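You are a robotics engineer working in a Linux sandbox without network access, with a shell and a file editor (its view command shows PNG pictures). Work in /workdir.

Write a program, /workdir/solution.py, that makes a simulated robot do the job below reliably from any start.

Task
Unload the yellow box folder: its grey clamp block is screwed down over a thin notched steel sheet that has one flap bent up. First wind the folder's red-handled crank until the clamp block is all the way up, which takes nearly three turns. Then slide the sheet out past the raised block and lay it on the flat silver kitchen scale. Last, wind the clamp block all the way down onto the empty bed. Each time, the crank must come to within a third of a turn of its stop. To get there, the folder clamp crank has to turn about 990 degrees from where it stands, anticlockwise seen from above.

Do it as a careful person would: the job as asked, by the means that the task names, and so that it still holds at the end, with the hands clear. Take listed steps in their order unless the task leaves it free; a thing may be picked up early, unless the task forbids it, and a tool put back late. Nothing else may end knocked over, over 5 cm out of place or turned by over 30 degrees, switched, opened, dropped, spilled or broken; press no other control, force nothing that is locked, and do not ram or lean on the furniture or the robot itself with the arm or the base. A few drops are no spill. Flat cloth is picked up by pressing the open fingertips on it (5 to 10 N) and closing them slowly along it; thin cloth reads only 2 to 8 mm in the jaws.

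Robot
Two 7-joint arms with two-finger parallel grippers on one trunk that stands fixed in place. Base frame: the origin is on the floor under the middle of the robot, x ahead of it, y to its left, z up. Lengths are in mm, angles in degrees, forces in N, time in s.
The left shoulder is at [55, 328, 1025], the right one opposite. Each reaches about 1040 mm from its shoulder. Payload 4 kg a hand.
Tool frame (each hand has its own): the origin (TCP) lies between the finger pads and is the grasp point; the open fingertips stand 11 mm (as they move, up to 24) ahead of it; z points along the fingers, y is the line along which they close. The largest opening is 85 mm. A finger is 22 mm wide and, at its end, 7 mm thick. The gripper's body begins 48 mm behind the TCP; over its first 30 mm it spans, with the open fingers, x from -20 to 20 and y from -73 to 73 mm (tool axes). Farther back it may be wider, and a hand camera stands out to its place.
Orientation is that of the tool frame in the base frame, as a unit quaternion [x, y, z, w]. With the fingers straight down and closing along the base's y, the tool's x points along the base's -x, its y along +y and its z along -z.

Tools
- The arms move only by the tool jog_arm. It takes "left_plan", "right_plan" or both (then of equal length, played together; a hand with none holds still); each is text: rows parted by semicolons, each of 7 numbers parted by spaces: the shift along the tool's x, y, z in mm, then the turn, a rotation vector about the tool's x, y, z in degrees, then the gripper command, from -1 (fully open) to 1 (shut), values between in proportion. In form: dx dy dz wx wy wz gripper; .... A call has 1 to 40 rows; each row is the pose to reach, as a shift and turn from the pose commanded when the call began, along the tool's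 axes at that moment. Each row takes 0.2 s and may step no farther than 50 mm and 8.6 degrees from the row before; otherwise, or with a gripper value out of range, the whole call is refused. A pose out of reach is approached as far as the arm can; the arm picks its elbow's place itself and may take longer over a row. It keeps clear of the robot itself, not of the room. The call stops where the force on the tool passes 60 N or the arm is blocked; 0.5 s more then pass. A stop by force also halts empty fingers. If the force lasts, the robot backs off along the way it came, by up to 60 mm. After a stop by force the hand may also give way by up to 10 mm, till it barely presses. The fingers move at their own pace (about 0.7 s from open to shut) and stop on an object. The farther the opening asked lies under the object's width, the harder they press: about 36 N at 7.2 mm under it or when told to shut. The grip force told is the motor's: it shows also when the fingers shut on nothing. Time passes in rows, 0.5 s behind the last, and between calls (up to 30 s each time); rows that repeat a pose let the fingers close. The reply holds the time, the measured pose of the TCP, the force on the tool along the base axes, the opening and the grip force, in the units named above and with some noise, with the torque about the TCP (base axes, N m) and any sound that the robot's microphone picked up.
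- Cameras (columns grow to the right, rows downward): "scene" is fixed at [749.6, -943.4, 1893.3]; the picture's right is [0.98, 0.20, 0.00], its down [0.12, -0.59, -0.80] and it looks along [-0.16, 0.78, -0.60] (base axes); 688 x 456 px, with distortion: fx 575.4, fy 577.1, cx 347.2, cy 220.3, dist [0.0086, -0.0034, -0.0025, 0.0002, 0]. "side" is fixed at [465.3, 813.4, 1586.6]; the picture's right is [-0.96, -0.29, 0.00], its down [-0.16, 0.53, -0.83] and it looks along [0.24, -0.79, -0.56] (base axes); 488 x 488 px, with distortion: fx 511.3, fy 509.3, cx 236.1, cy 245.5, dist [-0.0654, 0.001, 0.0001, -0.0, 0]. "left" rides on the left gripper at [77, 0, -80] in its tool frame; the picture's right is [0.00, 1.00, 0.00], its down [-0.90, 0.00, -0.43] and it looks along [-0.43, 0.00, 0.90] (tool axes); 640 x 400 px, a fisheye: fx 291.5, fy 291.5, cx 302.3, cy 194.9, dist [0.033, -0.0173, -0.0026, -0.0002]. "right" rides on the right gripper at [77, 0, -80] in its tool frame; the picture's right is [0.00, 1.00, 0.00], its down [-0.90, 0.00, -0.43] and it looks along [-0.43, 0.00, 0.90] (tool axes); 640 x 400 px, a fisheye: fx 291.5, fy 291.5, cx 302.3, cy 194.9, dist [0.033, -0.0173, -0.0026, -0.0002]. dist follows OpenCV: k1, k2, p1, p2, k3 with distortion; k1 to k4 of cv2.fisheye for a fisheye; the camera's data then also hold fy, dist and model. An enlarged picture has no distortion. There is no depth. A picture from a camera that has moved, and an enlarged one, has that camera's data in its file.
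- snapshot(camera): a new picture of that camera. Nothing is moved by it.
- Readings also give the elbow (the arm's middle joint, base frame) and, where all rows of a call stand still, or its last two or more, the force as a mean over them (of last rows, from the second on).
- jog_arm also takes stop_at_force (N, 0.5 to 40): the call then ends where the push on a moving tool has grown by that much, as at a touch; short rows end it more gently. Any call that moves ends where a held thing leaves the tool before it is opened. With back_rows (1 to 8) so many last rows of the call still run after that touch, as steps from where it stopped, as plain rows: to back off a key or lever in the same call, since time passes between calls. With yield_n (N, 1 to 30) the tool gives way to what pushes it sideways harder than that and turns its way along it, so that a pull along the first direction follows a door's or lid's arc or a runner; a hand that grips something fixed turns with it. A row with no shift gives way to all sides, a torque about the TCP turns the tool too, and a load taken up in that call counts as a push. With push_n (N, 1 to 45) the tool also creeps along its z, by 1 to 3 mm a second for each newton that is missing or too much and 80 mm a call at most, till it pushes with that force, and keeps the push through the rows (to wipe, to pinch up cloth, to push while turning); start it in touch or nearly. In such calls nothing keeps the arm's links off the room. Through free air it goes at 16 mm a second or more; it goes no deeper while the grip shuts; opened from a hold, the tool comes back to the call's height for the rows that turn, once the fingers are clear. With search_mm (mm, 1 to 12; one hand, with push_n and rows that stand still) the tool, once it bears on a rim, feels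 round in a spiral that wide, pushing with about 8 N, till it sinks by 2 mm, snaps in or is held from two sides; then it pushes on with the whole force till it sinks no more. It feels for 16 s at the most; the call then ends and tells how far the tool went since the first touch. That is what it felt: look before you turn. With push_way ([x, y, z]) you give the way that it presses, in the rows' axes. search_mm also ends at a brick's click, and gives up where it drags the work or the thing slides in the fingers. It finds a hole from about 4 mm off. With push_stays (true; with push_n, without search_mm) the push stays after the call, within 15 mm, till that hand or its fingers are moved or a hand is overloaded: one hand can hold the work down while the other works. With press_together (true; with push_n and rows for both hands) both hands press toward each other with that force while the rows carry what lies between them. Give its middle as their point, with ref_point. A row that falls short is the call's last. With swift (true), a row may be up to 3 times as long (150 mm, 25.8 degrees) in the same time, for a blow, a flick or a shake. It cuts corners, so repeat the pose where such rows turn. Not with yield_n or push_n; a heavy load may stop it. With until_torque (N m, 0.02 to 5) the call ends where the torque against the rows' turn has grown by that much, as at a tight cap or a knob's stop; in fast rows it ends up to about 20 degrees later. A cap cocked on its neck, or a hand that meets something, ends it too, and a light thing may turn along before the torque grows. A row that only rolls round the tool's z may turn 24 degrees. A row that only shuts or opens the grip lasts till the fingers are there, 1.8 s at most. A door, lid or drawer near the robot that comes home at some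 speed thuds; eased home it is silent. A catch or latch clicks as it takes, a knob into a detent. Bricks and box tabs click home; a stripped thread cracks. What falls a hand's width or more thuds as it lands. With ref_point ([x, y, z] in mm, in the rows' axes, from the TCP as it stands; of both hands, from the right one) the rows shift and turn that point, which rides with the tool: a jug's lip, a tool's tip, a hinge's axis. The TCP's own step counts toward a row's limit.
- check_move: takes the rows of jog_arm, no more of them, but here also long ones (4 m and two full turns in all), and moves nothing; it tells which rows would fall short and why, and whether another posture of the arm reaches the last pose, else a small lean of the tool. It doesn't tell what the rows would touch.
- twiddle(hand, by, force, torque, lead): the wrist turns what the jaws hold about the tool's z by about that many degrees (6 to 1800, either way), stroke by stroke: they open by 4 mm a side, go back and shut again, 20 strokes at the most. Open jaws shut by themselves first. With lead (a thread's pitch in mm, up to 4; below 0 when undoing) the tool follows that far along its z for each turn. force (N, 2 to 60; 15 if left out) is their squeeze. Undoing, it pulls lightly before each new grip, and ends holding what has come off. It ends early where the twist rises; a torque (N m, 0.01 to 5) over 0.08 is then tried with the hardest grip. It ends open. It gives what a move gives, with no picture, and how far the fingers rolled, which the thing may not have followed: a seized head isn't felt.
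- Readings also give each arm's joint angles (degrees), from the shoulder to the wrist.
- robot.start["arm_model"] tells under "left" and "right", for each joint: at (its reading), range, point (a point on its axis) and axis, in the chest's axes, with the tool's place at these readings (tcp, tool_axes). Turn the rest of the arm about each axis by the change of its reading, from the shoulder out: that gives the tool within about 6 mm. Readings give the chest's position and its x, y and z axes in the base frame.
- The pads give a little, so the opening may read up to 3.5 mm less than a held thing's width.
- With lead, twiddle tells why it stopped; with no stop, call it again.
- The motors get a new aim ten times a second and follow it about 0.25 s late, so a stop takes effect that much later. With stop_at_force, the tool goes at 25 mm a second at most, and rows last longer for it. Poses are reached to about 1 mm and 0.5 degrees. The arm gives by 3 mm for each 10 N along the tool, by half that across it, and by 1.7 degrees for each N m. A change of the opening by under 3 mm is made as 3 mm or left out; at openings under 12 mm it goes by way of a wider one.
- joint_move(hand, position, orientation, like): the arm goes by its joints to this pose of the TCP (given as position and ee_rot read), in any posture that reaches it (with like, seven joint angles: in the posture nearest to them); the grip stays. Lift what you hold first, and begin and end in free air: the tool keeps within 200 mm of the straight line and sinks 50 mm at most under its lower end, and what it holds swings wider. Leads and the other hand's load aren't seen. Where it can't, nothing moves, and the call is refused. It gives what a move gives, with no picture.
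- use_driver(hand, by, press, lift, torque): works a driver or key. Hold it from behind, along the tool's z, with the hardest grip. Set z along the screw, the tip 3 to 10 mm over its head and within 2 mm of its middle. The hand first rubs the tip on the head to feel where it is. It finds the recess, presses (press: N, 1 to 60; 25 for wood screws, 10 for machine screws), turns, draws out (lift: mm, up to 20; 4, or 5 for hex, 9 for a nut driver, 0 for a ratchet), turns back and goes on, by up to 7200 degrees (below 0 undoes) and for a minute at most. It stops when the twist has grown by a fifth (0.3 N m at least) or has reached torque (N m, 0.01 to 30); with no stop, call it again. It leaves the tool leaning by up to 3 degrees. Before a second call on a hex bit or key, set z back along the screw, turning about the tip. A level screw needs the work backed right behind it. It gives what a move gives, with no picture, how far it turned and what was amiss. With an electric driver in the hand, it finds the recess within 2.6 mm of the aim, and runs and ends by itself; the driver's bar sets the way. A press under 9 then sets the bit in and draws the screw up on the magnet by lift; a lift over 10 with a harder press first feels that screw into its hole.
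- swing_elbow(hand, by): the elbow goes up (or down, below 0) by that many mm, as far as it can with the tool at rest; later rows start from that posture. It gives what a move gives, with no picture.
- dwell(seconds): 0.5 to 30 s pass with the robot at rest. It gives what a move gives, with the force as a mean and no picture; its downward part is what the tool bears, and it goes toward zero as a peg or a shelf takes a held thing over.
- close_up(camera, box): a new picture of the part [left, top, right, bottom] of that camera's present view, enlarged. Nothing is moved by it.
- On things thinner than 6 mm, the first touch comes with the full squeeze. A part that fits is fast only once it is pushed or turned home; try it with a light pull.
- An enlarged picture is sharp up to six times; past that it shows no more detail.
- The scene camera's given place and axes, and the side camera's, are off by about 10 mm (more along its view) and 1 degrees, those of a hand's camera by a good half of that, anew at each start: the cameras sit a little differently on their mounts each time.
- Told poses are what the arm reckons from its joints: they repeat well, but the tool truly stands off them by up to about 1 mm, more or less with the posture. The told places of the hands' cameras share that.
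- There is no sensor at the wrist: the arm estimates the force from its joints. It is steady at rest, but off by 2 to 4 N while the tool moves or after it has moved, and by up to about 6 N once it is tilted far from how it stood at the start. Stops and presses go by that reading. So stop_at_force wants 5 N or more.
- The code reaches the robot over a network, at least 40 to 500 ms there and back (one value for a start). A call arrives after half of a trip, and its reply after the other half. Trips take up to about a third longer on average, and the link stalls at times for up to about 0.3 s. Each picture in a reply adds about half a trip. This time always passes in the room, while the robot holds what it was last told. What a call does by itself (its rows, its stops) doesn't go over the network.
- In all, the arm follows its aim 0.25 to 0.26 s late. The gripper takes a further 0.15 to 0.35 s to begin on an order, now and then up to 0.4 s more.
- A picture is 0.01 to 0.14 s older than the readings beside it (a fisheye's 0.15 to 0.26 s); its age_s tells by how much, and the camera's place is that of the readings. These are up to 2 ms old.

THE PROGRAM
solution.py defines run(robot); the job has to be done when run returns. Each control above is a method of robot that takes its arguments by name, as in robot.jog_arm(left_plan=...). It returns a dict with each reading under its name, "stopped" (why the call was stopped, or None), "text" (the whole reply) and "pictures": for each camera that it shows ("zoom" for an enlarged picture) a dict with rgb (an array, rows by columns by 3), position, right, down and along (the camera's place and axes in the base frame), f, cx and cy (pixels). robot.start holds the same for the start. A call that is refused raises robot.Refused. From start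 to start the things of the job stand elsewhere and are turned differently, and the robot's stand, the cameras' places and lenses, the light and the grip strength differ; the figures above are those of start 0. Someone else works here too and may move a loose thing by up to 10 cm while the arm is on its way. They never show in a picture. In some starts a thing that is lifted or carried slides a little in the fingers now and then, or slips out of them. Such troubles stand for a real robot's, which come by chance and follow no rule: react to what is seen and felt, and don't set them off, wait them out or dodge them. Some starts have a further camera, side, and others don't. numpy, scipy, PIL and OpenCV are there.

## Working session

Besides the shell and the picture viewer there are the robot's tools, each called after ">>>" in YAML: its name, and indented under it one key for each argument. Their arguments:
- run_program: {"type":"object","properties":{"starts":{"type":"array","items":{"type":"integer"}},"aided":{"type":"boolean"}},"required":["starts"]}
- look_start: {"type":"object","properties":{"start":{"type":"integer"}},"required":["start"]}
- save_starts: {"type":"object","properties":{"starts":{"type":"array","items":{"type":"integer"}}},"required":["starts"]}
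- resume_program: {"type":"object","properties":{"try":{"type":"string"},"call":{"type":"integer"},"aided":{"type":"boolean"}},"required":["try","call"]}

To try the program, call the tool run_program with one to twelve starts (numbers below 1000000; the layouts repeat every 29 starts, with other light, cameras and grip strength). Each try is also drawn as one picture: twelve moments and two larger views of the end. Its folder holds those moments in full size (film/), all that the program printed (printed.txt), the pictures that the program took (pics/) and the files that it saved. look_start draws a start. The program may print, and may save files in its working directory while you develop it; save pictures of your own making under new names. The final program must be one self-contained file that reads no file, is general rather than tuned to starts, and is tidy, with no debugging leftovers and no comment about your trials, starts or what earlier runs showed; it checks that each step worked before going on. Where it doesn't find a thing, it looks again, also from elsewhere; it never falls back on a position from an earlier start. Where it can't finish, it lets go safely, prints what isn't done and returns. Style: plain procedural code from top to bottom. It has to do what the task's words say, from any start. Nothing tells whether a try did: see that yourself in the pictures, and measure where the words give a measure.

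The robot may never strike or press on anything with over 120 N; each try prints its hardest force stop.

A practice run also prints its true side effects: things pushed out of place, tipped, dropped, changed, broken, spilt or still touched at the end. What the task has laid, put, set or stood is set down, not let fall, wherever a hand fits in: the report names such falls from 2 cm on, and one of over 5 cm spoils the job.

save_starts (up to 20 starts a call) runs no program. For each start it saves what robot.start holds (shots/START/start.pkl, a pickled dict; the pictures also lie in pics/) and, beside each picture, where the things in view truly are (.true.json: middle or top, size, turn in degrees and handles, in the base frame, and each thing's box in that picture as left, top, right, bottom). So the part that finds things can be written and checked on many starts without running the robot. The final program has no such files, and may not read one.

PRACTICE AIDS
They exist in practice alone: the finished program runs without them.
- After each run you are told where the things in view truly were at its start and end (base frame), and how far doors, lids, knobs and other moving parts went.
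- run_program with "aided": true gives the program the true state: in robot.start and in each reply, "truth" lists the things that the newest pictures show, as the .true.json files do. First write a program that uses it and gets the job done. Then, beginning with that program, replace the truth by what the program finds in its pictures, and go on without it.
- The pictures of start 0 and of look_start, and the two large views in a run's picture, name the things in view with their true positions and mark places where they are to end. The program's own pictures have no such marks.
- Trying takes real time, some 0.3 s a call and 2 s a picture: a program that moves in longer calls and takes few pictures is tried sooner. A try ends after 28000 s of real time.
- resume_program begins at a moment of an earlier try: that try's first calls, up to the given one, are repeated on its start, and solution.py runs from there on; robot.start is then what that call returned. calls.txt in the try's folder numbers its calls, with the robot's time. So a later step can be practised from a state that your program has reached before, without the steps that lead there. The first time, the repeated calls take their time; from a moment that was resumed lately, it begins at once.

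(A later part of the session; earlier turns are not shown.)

View /workdir/pics/a.png

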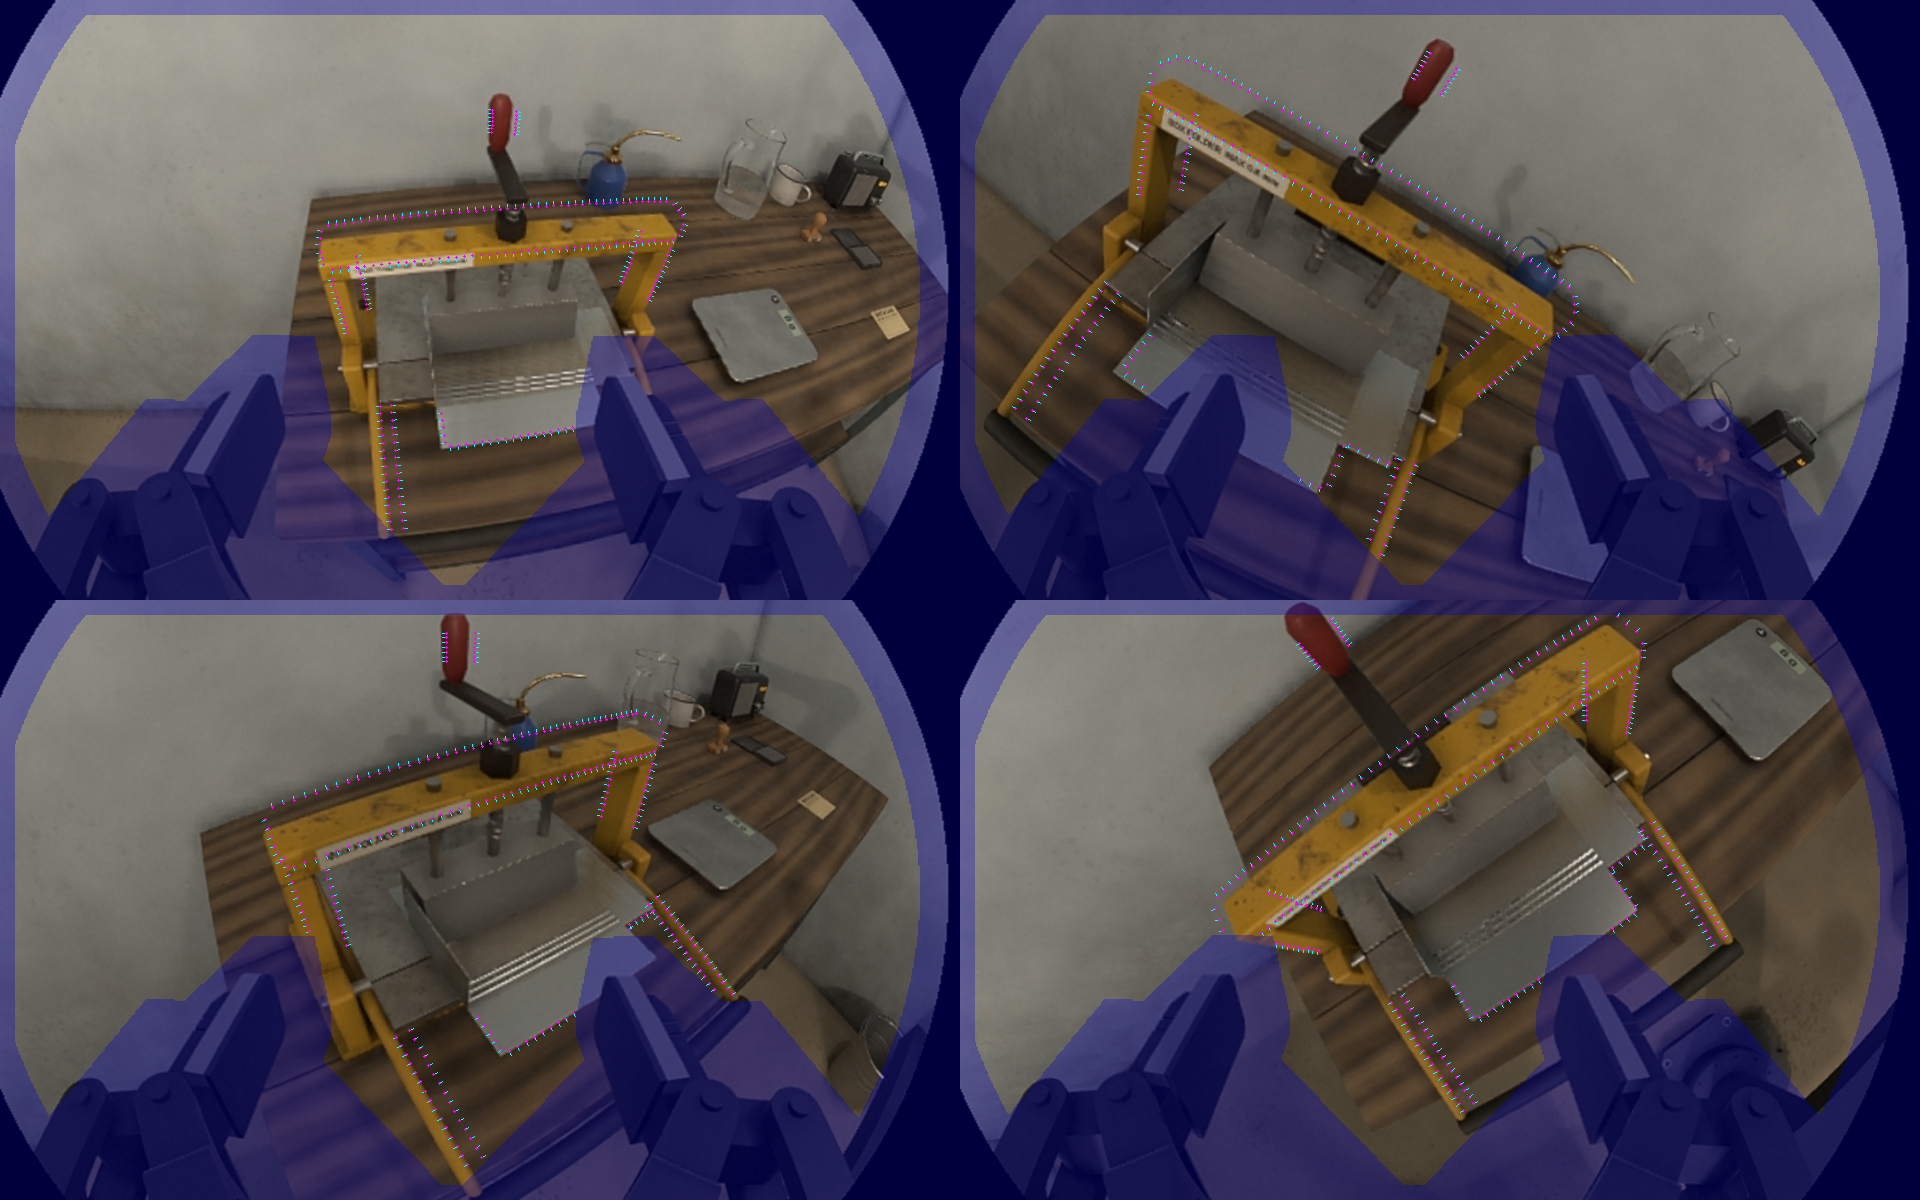

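```bash
cd /workdir; ls; ls dev runs; cat dev/vis.py; cat dev/dim.py
```

```text
dev
pics
runs
shots
solution.py
start0
summ.py
dev:
dim.py
e1.py
e2.py
e3.py
e4.py
e5.py
e6.py
kin.py
lib0.py
mont.py
vis.py
vm.py

runs:
003_start0
004_start0
005_start0
006_start1
006_start14
006_start2
006_start20
006_start3
006_start5
006_start7
006_start8
007_start101
007_start132
007_start163
007_start194
007_start225
007_start256
007_start287
007_start318
007_start349
007_start380
008_start287
008_start380
009_start380
import cv2
import numpy as np
from scipy.optimize import least_squares
from scipy.spatial.transform import Rotation

X, Y, Z = np.eye(3)


# ---------------------------------------------------------------- geometry
# A pose is a pair (position in mm, rotation matrix).

def unit(v):
    return v / np.maximum(np.linalg.norm(v, axis=-1, keepdims=True), 1e-9)


def turn(degrees):
    """Rotation matrix (or several) for a rotation vector in degrees."""
    return Rotation.from_rotvec(np.radians(degrees)).as_matrix()


def turn_of(rotation):
    """Rotation vector, in degrees, of a rotation matrix."""
    return np.degrees(Rotation.from_matrix(rotation).as_rotvec())


def heading(v):
    return np.degrees(np.arctan2(v[1], v[0]))


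def wrap(degrees):
    return (degrees + 180) % 360 - 180


def place(pose, points):
    return np.asarray(points, float) @ pose[1].T + pose[0]


def chain(a, b):
    return place(a, b[0]), a[1] @ b[1]


def inverse(pose):
    return -pose[1].T @ pose[0], pose[1].T


def nudge(pose, d):
    """The pose shifted by d[:3] and turned by d[3:6] in its own axes."""
    return chain(pose, (d[:3], turn(d[3:6])))


# ---------------------------------------------------------------- outlines
# An outline is an array of samples along edges. Each holds a point, the edge's direction,
# the outward normals of the two faces that meet there and (first entry) the edge's radius.

def edge(a, b, face1, face2, radius=0.0, spacing=8.0):
    a, b = np.array(a, float), np.array(b, float)
    count = max(1, int(np.linalg.norm(b - a) / spacing))
    return np.array([[a + (b - a) * (k + 0.5) / count, unit(b - a), face1, face2, [radius, 0, 0]]
                     for k in range(count)])


def rod(a, b, radius, spacing=8.0):
    """Both flanks of a round bar."""
    across = unit(np.cross(np.subtract(b, a), X + 0.01 * Y)) if abs(a[0] - b[0]) < 1 else Y
    across = Y if abs(across @ Y) > 0.5 else across
    return np.concatenate([edge(a, b, s * across, s * across, radius, spacing) for s in (1, -1)])


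def block(low, high, radius, axes=(0, 1, 2)):
    """The rounded edges of a box that run along the given axes."""
    low, high = np.array(low, float) + radius, np.array(high, float) - radius
    edges = []
    for axis in axes:
        i, j = (axis + 1) % 3, (axis + 2) % 3
        for si in (-1, 1):
            for sj in (-1, 1):
                a = low.copy()
                a[i], a[j] = (high if si > 0 else low)[i], (high if sj > 0 else low)[j]
                b = a.copy()
                b[axis] = high[axis]
                edges.append(edge(a, b, si * np.eye(3)[i], sj * np.eye(3)[j], radius))
    return np.concatenate(edges)


def rim(corners, normal=Z):
    """The edges of a thin plate, along corners that run anticlockwise about its normal."""
    corners = np.array(corners, float)
    outs = unit(np.cross(np.diff(corners, axis=0), normal))
    return np.concatenate([edge(a, b, out, out) for a, b, out in zip(corners, corners[1:], outs)])


def project(view, points, mount=None):
    """Pixel places of base-frame points; mount corrects the camera's told pose."""
    eye, axes = view['pose'] if mount is None else nudge(view['pose'], mount)
    c = (points - eye) @ axes
    k = view['dist']
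    depth = np.maximum(c[..., 2], 1e-3)
    x, y = c[..., 0] / depth, c[..., 1] / depth
    r2 = np.minimum(x * x + y * y, 1e6)
    if view['fisheye']:
        r = np.sqrt(r2) + 1e-9
        t = np.arctan(r)
        t2 = t * t
        gain = t * (1 + t2 * (k[0] + t2 * (k[1] + t2 * (k[2] + t2 * k[3])))) / r
        u, v = x * gain, y * gain
    else:
        r2 = np.minimum(r2, 2.0)
        gain = 1 + r2 * (k[0] + r2 * (k[1] + r2 * k[4]))
        u = x * gain + 2 * k[2] * x * y + k[3] * (r2 + 2 * x * x)
        v = y * gain + 2 * k[3] * x * y + k[2] * (r2 + 2 * y * y)
    return np.stack([u, v], -1) * view['focal'] + view['centre']


def ray(view, pixel):
    """Base-frame direction in which the camera sees a pixel."""
    k = np.array([[view['focal'][0], 0, view['centre'][0]], [0, view['focal'][1], view['centre'][1]], [0, 0, 1]])
    undo = cv2.fisheye.undistortPoints if view['fisheye'] else cv2.undistortPoints
    x, y = undo(np.array([[pixel]], float), k, view['dist'])[0, 0]
    return view['pose'][1] @ unit(np.array([x, y, 1.0]))


def sample(image, pixels):
    """Image values at pixel places given as an array (rows, columns, 2)."""
    pixels = np.clip(pixels, -10, 5000).astype(np.float32)
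    return cv2.remap(image, pixels[..., 0], pixels[..., 1], cv2.INTER_LINEAR, borderValue=0)


def make_view(picture, tool=None, opening=85.0):
    """A picture's camera model, colour measures and the mask of what the gripper leaves free."""
    view = {'pose': (np.array(picture['position'], float),
                     Rotation.from_matrix(np.column_stack([picture[k] for k in ('right', 'down', 'along')])).as_matrix()),
            'focal': np.array([picture['f'], picture.get('fy', picture['f'])]),
            'centre': np.array([picture['cx'], picture['cy']]),
            'dist': np.array(picture.get('dist', np.zeros(5)), float),
            'fisheye': picture.get('model') == 'fisheye', 'rgb': picture['rgb']}
    r, g, b = cv2.split(cv2.GaussianBlur(np.asarray(picture['rgb'], np.float32), (0, 0), 0.8))
    total = r + g + b + 20
    view['yellow'] = (np.minimum(r, g) - b) / total
    view['red'] = (r - np.maximum(g, b)) / total
    view['grey'] = (b - r) / total
    view['light'] = np.log(total)
    free = np.zeros(total.shape, np.uint8)
    free[3:-3, 3:-3] = 1
    if view['fisheye']:
        rows, columns = np.indices(total.shape)
        free[np.hypot(columns - view['centre'][0], rows - view['centre'][1]) > 1.09 * view['focal'][0]] = 0
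    if tool is not None:
        half = opening / 2
        for side in (1, -1):
            for part in ([(half - 2, 26 - half / 4), (half + 10, 26 - half / 4), (half - 2, -25), (half + 20, -25)],
                         [(half - 2, -15), (half + 28, -15), (0, -55), (75, -55)]):
                corners = [(x, side * y, z) for y, z in part for x in (-13, 15)]
                hull = cv2.convexHull(project(view, place(tool, corners)).astype(np.int32))
                cv2.fillConvexPoly(free, hull, 0)
        free = cv2.erode(free, np.ones((15, 15), np.uint8))
    view['free'] = free.astype(np.float32)
    return view


def silhouette(view, outline, pose, mount=None):
    """The outline's visible samples: points in its own frame, their pixels and outward image normals."""
    eye = place(inverse(pose), (view['pose'] if mount is None else nudge(view['pose'], mount))[0])
    point, along, face1, face2 = outline[:, 0], outline[:, 1], outline[:, 2], outline[:, 3]
    out = unit(np.cross(along, point - eye))
    out *= np.where(np.sum(out * (face1 + face2), 1) < 0, -1, 1)[:, None]
    point = point + out * outline[:, 4, :1]
    pixel = project(view, place(pose, point), mount)
    tangent = unit(project(view, place(pose, point + along), mount) - pixel)
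    normal = tangent[:, ::-1] * [1, -1]
    normal *= np.sign(np.sum(normal * (project(view, place(pose, point + out), mount) - pixel), 1))[:, None]
    seen = (np.minimum(np.sum(out * face1, 1), np.sum(out * face2, 1)) > 0.02) & (sample(view['free'], pixel[None])[0] > 0.99)
    return point[seen], pixel[seen], normal[seen], np.flatnonzero(seen)


def match_edges(view, colour, pixel, normal, reach):
    """For each sample: how far out along its normal the picture's edge lies, and whether there is one."""
    steps = np.arange(-reach - 2, reach + 2.1, 0.5)
    places = pixel[:, None] + normal[:, None] * steps[None, :, None]
    along = normal[:, None, ::-1] * [1, -1]

    def drop(name):
        profile = sum(sample(view[name], places + along * k) for k in (-1.5, 0, 1.5)) / 3
        return profile[:, :-6] - profile[:, 6:]

    if colour == 'grey':
        strength = np.hypot(np.maximum(drop('grey'), 0) / 0.04, drop('light') / 0.14)
    else:
        strength = drop(colour) / 0.06
    steps = steps[3:-3]
    best = np.argmax(strength[:, 1:-1] * np.exp(-0.5 * (steps[1:-1] / reach) ** 2), 1) + 1
    before, peak, after = (strength[np.arange(len(best)), best + k] for k in (-1, 0, 1))
    shift = np.clip(0.5 * (after - before) / np.maximum(2 * peak - before - after, 1e-6), -1, 1)
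    return steps[best] + 0.5 * shift, peak > 1
import sys,pickle,glob; sys.path.insert(0,'/workdir/dev')
from vis import *; from vm import mont
def load(d):
    V=pickle.load(open(d+'/views.pkl','rb')); out={}
    for k,v in V.items():
        out[k]=make_view(v['pic'],None if k.startswith('scene') else v['pose'],v['w']); out[k]['truth']={t['name']:t for t in v['truth']}; out[k]['tool']=v['pose']
    return out
def draw(view,items,mount=None,z=2):
    im=cv2.resize(view['rgb'],None,fx=z,fy=z,interpolation=cv2.INTER_CUBIC); m=cv2.resize(view['free'],None,fx=z,fy=z)<0.5
    im[m]=im[m]*0.7+np.array([0,0,60])
    for ol,pose in items:
        _,px,n,_=silhouette(view,ol,pose,mount)
        for p,q in zip(px,n):
            p=(p+0.5)*z-0.5; cv2.line(im,tuple(int(round(v)) for v in p),tuple(int(round(v)) for v in p+q*4),(0,255,255),1); cv2.circle(im,tuple(int(round(v)) for v in p),1,(255,0,255),-1)
    return im
D0=dict(bx=18,by=190,bz0=132,bz1=162,px0=-18,px1=18,py0=162,py1=186,ly=150,lz0=-5,lz1=-33,lr=6,hr=12,hz0=200,hz1=255,sw=90,sx=-153,ex=-107,ey=-136)
def models(d):
    beam=block([-d['bx'],-d['by'],d['bz0']],[d['bx'],d['by'],d['bz1']],3)
    posts=[block([d['px0'],min(s*d['py0'],s*d['py1']),25],[d['px1'],max(s*d['py0'],s*d['py1']),125],3,(2,)) for s in (1,-1)]
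    lev=[rod([-90,s*d['ly'],d['lz0']],[-230,s*d['ly'],d['lz1']],d['lr']) for s in (1,-1)]
    h=rod([73,0,215],[73,0,245],d['hr'],4)
    sh=rim([[-110,d['sw'],1],[d['sx'],d['sw'],1],[d['sx'],-d['sw'],1],[d['ex'],-d['sw'],1],[d['ex'],d['ey'],1],[-92,d['ey'],1]])
    return [('yellow',np.concatenate([beam,*posts,*lev])),('red',h),('grey',sh)]
if __name__=='__main__':
    V=load('runs/007_start256'); pose=(np.array([732,230,960.]),np.eye(3))
    mont([draw(V[k],[(m,pose) for c,m in models(D0)],z=1.5) for k in ('g1','f1','f2','f3')],2,'pics/a.png')
```

```bash
cd /workdir; cat dev/lib0.py; cat dev/e3.py; cat dev/e4.py; cat dev/vm.py
```

```text
import numpy as np, cv2, pickle
from scipy.spatial.transform import Rotation as Rot
S={}
def note(r):
    S['r']=r
    return r
def pose(h):
    r=S['r']; return np.array(r[h+'_position'],float), Rot.from_quat(r[h+'_ee_rot']).as_matrix()
def aim(tilt,yaw=0,flip=True):
    t=np.radians(tilt)
    z=np.array([np.sin(t),0,-np.cos(t)]); y=np.array([0,-1.,0]) if flip else np.array([0,1.,0])
    R=np.column_stack([np.cross(y,z),y,z])
    return Rot.from_euler('z',yaw,degrees=True).as_matrix()@R
def rows(p0,R0,path):
    out=[]
    for p,R,g in path:
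        d=R0.T@(np.asarray(p)-p0); w=Rot.from_matrix(R0.T@R).as_rotvec(degrees=True)
        out.append(' '.join('%.2f'%v for v in [*d,*w])+' %.3f'%g)
    return ';'.join(out)
def line(p0,R0,p,R,g,step=30,turn=7):
    p=np.asarray(p,float)
    w=Rot.from_matrix(R0.T@R).as_rotvec()
    n=int(max(1,np.ceil(np.linalg.norm(p-p0)/step),np.ceil(np.degrees(np.linalg.norm(w))/turn)))
    return [(p0+(p-p0)*k/n,R0@Rot.from_rotvec(w*k/n).as_matrix(),g) for k in range(1,n+1)]
def play(robot,h,path,base=None,**kw):
    while path:
        p0,R0=base if base is not None else pose(h)
        r=note(robot.jog_arm(**{h+'_plan':rows(p0,R0,path[:40])},**kw))
        if base is not None: base=path[:40][-1][:2]
        path=path[40:]
        if r['stopped']: print('STOP',r['stopped']); break
    return r
def go(robot,h,p,R,g,step=30,turn=7,**kw):
    p0,R0=pose(h)
    return play(robot,h,line(p0,R0,p,R,g,step,turn),**kw)
def show(h,tag=''):
    r=S['r']; print(tag,'t',r['time_s'],r[h+'_position'],'F',r[h+'_ft_force'],'M',r[h+'_moment'],'w',r[h+'_grip_width'],r[h+'_grasp_force'],'q',r[h+'_joint angles'],r['stopped'])
def thing(r,name):
    t=r['truth']
    if isinstance(t,dict): t=t.get('things',t)
    return [x for x in t if x['name']==name]
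def tr(robot,h='left'):
    t=robot.snapshot(camera='scene')['truth']
    return {x['name']:x for x in t}
def run(robot):
    note(robot.start)
    c=np.array(thing(robot.start,'folder clamp crank')[0]['pivot'])
    h='left'
    yaw=np.degrees(np.arctan2(c[1]-330,c[0]-60))*0.5
    R=aim(55,yaw); fw=np.array([np.cos(np.radians(yaw)),np.sin(np.radians(yaw)),0])
    A=12
    def at(a):
        u=np.array([np.cos(np.radians(a)),np.sin(np.radians(a)),0])
        return np.array([c[0],c[1],1191.+8*a/360])+73*u+fw*(A*(u@fw)-3)
    def wind(a,b):
        s=np.sign(b-a)
        go(robot,h,at(a)-R[:,2]*80,R,-0.3)
        go(robot,h,at(a),R,-0.3,step=20)
        go(robot,h,at(a),R,1); show(h,'grip')
        while a*s<b*s:
            st=45*s; kw={}
            if (a+st)*s>=b*s: st=b-a+15*s; kw=dict(stop_at_force=14)
            r=play(robot,h,[(at(a+k*st/5),R,1) for k in range(1,6)],base=(at(a),R),**kw); a+=st
            t=thing(r,'folder clamp crank')
            F=np.array(r[h+'_ft_force']); u=np.array([np.cos(np.radians(a)),np.sin(np.radians(a)),0]); v=np.array([-u[1],u[0],0])
            d=(np.array(t[0]['handles'][0])-pose(h)[0])@fw if t else 0
            print(a,t and '%.1f'%(t[0]['now']-90-a),'d %.1f rad %.1f tan %.1f z %.1f'%(d,F@u,F@v,F[2]),(pose(h)[0]-at(a)).round(1),r[h+'_grip_width'],r[h+'_grasp_force'],r['time_s'])
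            if r['stopped']: break
        p,_=pose(h)
        go(robot,h,p,R,-0.3); 
        go(robot,h,p-R[:,2]*90,R,-0.3)
    r=note(robot.joint_move(hand=h,position=[430,330,1230],orientation=list(Rot.from_matrix(aim(50)).as_quat()),like=[10,-20,10,110,0,40,0]))
    wind(0,990)
    tilt=np.interp(c[0],[682,832],[47,58])
    Rs=aim(tilt,0); g=np.array([c[0]-52-24,c[1]+90,990.])
    go(robot,h,[c[0]-190,c[1]+60,1200],Rs,0.3)
    go(robot,h,g-Rs[:,2]*70,Rs,0.3); show(h,'pre'); robot.snapshot(camera=h)
    go(robot,h,g,Rs,0.3,step=12,stop_at_force=10); show(h,'at'); robot.snapshot(camera=h)
    go(robot,h,g,Rs,1); show(h,'shut'); robot.snapshot(camera=h)
    p=g+[0,2,3]
    go(robot,h,p,Rs,1); show(h,'lift')
    for k in range(3):
        p=p-[42,0,0]
        go(robot,h,p,Rs,1,step=10); show(h,'pull')
        print(thing(S['r'],'notched steel blank'))
    robot.snapshot(camera=h)
    p=p+[0,0,25]; go(robot,h,p,Rs,1,step=10); show(h,'up'); r=robot.snapshot(camera=h); print(thing(r,'notched steel blank'))
    p=p+[0,-330,0]; go(robot,h,p,Rs,1,step=20); show(h,'side'); r=robot.snapshot(camera=h); print(thing(r,'notched steel blank'))
    k=tr(robot)['kitchen scale']; print(k)
    Z=Rot.from_euler('z',-35,degrees=True).as_matrix(); Rp=Z@Rs
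    q=np.array(k['centre'])*[1,1,0]+Z@np.array([-24-21,90,878+30.])
    go(robot,h,q+[0,0,30],Rp,1,step=20,turn=4); show(h,'over'); r=robot.snapshot(camera=h); print(thing(r,'notched steel blank'))
    for dz in (10,5,2,0,-2,-4):
        go(robot,h,q+[0,0,dz],Rp,1,step=5); show(h,'down%d'%dz); print(thing(S['r'],'notched steel blank'))
    go(robot,h,pose(h)[0],Rp,0.3); show(h,'open')
    go(robot,h,q-Rp[:,2]*90,Rp,0.3); r=robot.snapshot(camera=h); print(thing(r,'notched steel blank'))
    go(robot,h,[c[0]-190,c[1]-150,1200],Rs,-0.3)
    wind(990,-90)
def run(robot):
    note(robot.start)
    c=np.array(thing(robot.start,'folder clamp crank')[0]['pivot'])
    h='left'; V={}; LOG=[]
    def snap(tag,zoom=None,cam='left'):
        r=robot.snapshot(camera=cam)
        V[tag]=dict(pic=r['pictures'][cam],truth=r['truth'],pose=pose(h),w=S['r']['left_grip_width'])
        if zoom: V[tag]['zoom']=robot.close_up(camera=cam,box=zoom)['pictures']['zoom']
        b=thing(r,'notched steel blank'); k=thing(r,'kitchen scale')
        LOG.append('%s %s %s w%.1f'%(tag,b and (b[0]['centre'],b[0]['yaw'],b[0]['tilt']),k and (k[0]['centre'],k[0]['yaw']),S['r']['left_grip_width']))
    def view(tag,p,t,y,roll=0,zoom=None,g=-1):
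        R=aim(t,y)@Rot.from_euler('z',roll,degrees=True).as_matrix()
        p0,R0=pose(h); path=line(p0,R0,p,R,g); play(robot,h,path+path[-1:]*2); snap(tag,zoom)
    yaw=np.degrees(np.arctan2(c[1]-330,c[0]-60))*0.5
    R=aim(55,yaw); fw=np.array([np.cos(np.radians(yaw)),np.sin(np.radians(yaw)),0])
    def at(a):
        u=np.array([np.cos(np.radians(a)),np.sin(np.radians(a)),0])
        return np.array([c[0],c[1],1191.+8*a/360])+73*u+fw*(12*(u@fw)-3)
    def wind(a,b):
        s=np.sign(b-a)
        go(robot,h,at(a)-R[:,2]*80,R,-0.3); snap('prehandle')
        go(robot,h,at(a),R,-0.3,step=20)
        go(robot,h,at(a),R,1); snap('handle')
        while a*s<b*s:
            st=min(330,abs(b-a))*s
            r=play(robot,h,[(at(a+k*st/33),R,1) for k in range(1,34)],base=(at(a),R)); a+=st
            if r['stopped']: break
        p,_=pose(h)
        go(robot,h,p,R,-0.3); 
        go(robot,h,p-R[:,2]*90,R,-0.3)
    note(robot.joint_move(hand=h,position=[450,330,1280],orientation=list(Rot.from_matrix(aim(68,-8)).as_quat()),like=[10,-20,10,110,0,40,0]))
    view('g1',[450,330,1280],68,-8)
    view('g2',[450,150,1280],68,-8)
    view('f1',c+[-220,-60,70],72,5,-30)
    view('f2',c+[-210,170,60],70,-30,0)
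    view('f3',c+[-160,40,140],42,-8,30)
    wind(0,990)
    snap('scene0',cam='scene')
    tilt=np.interp(c[0],[682,832],[47,58])
    Rs=aim(tilt,0); g=np.array([c[0]-52-26,c[1]+90,991.])
    view('s0',c+[-190,-40,70],52,0,zoom=[130,30,470,370])
    view('s1',c+[-190,20,-40],tilt,0,zoom=[130,30,470,370])
    view('s2',c+[-150,170,-50],tilt,-25,zoom=[130,30,470,370])
    view('s3',g-Rs[:,2]*70,tilt,0,g=0.3)
    go(robot,h,g,Rs,0.3,step=12)
    go(robot,h,g,Rs,1); snap('held0')
    p=g+[0,2,3]
    go(robot,h,p,Rs,1)
    p=p-[130,0,0]; go(robot,h,p,Rs,1,step=10); snap('held1')
    p=p+[0,0,35]; go(robot,h,p,Rs,1,step=10); snap('held2'); snap('scene1',cam='scene')
    p=p+[0,-170,0]; go(robot,h,p,Rs,1,step=15); snap('held3')
    p=p+[0,-170,0]; go(robot,h,p,Rs,1,step=15); snap('held4')
    k=thing(robot.snapshot(camera='scene'),'kitchen scale')[0]
    Z=Rot.from_euler('z',-35,degrees=True).as_matrix(); Rp=Z@Rs
    q=np.array(k['centre'])*[1,1,0]+Z@np.array([-26-21,90,878+31.])
    go(robot,h,q+[0,0,30],Rp,1,step=15,turn=4); snap('held5')
    go(robot,h,q,Rp,1,step=6)
    go(robot,h,q,Rp,0.5)
    go(robot,h,q+[0,0,40]-Rp[:,2]*20,Rp,0.5)
    view('p1',np.array(k['centre'])+[-130,70,170],50,-30,zoom=[130,30,470,370])
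    view('p2',np.array(k['centre'])+[-140,140,250],50,-30)
    snap('scene2',cam='scene')
    pickle.dump(V,open('views.pkl','wb')); open('log.txt','w').write('\n'.join(LOG))
import pickle,sys,numpy as np,cv2
def mont(ims,cols,out,labels=None,maxw=1920):
    h=max(i.shape[0] for i in ims); w=max(i.shape[1] for i in ims)
    W=np.zeros((h*((len(ims)+cols-1)//cols),w*cols,3),np.uint8)
    for k,i in enumerate(ims):
        i=np.ascontiguousarray(i).copy()
        if i.ndim==2: i=np.dstack([i]*3)
        if labels: cv2.putText(i,str(labels[k]),(4,16),0,0.55,(0,255,0),1)
        W[(k//cols)*h:(k//cols)*h+i.shape[0],(k%cols)*w:(k%cols)*w+i.shape[1]]=i
    if W.shape[1]>maxw: W=cv2.resize(W,None,fx=maxw/W.shape[1],fy=maxw/W.shape[1],interpolation=cv2.INTER_AREA)
    cv2.imwrite(out,W[:,:,::-1])
if __name__=='__main__':
    V=pickle.load(open(sys.argv[1],'rb')); ks=sys.argv[2:]
    mont([V[k]['pic']['rgb'] for k in ks],3,'/workdir/pics/a.png',ks)
```

```bash
cd /workdir; python dev/dim.py; python dev/vm.py runs/007_start256/views.pkl g1 g2 f1 f2 f3 prehandle handle s0 s1 s2 s3 held0 ; mv pics/a.png pics/b.png; python dev/dim.py;  python dev/vm.py runs/007_start256/views.pkl held1 held2 held3 held4 held5 p1 p2 scene0 scene1; mv pics/a.png pics/c.png; python dev/dim.py
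```

```text
(no output)
```

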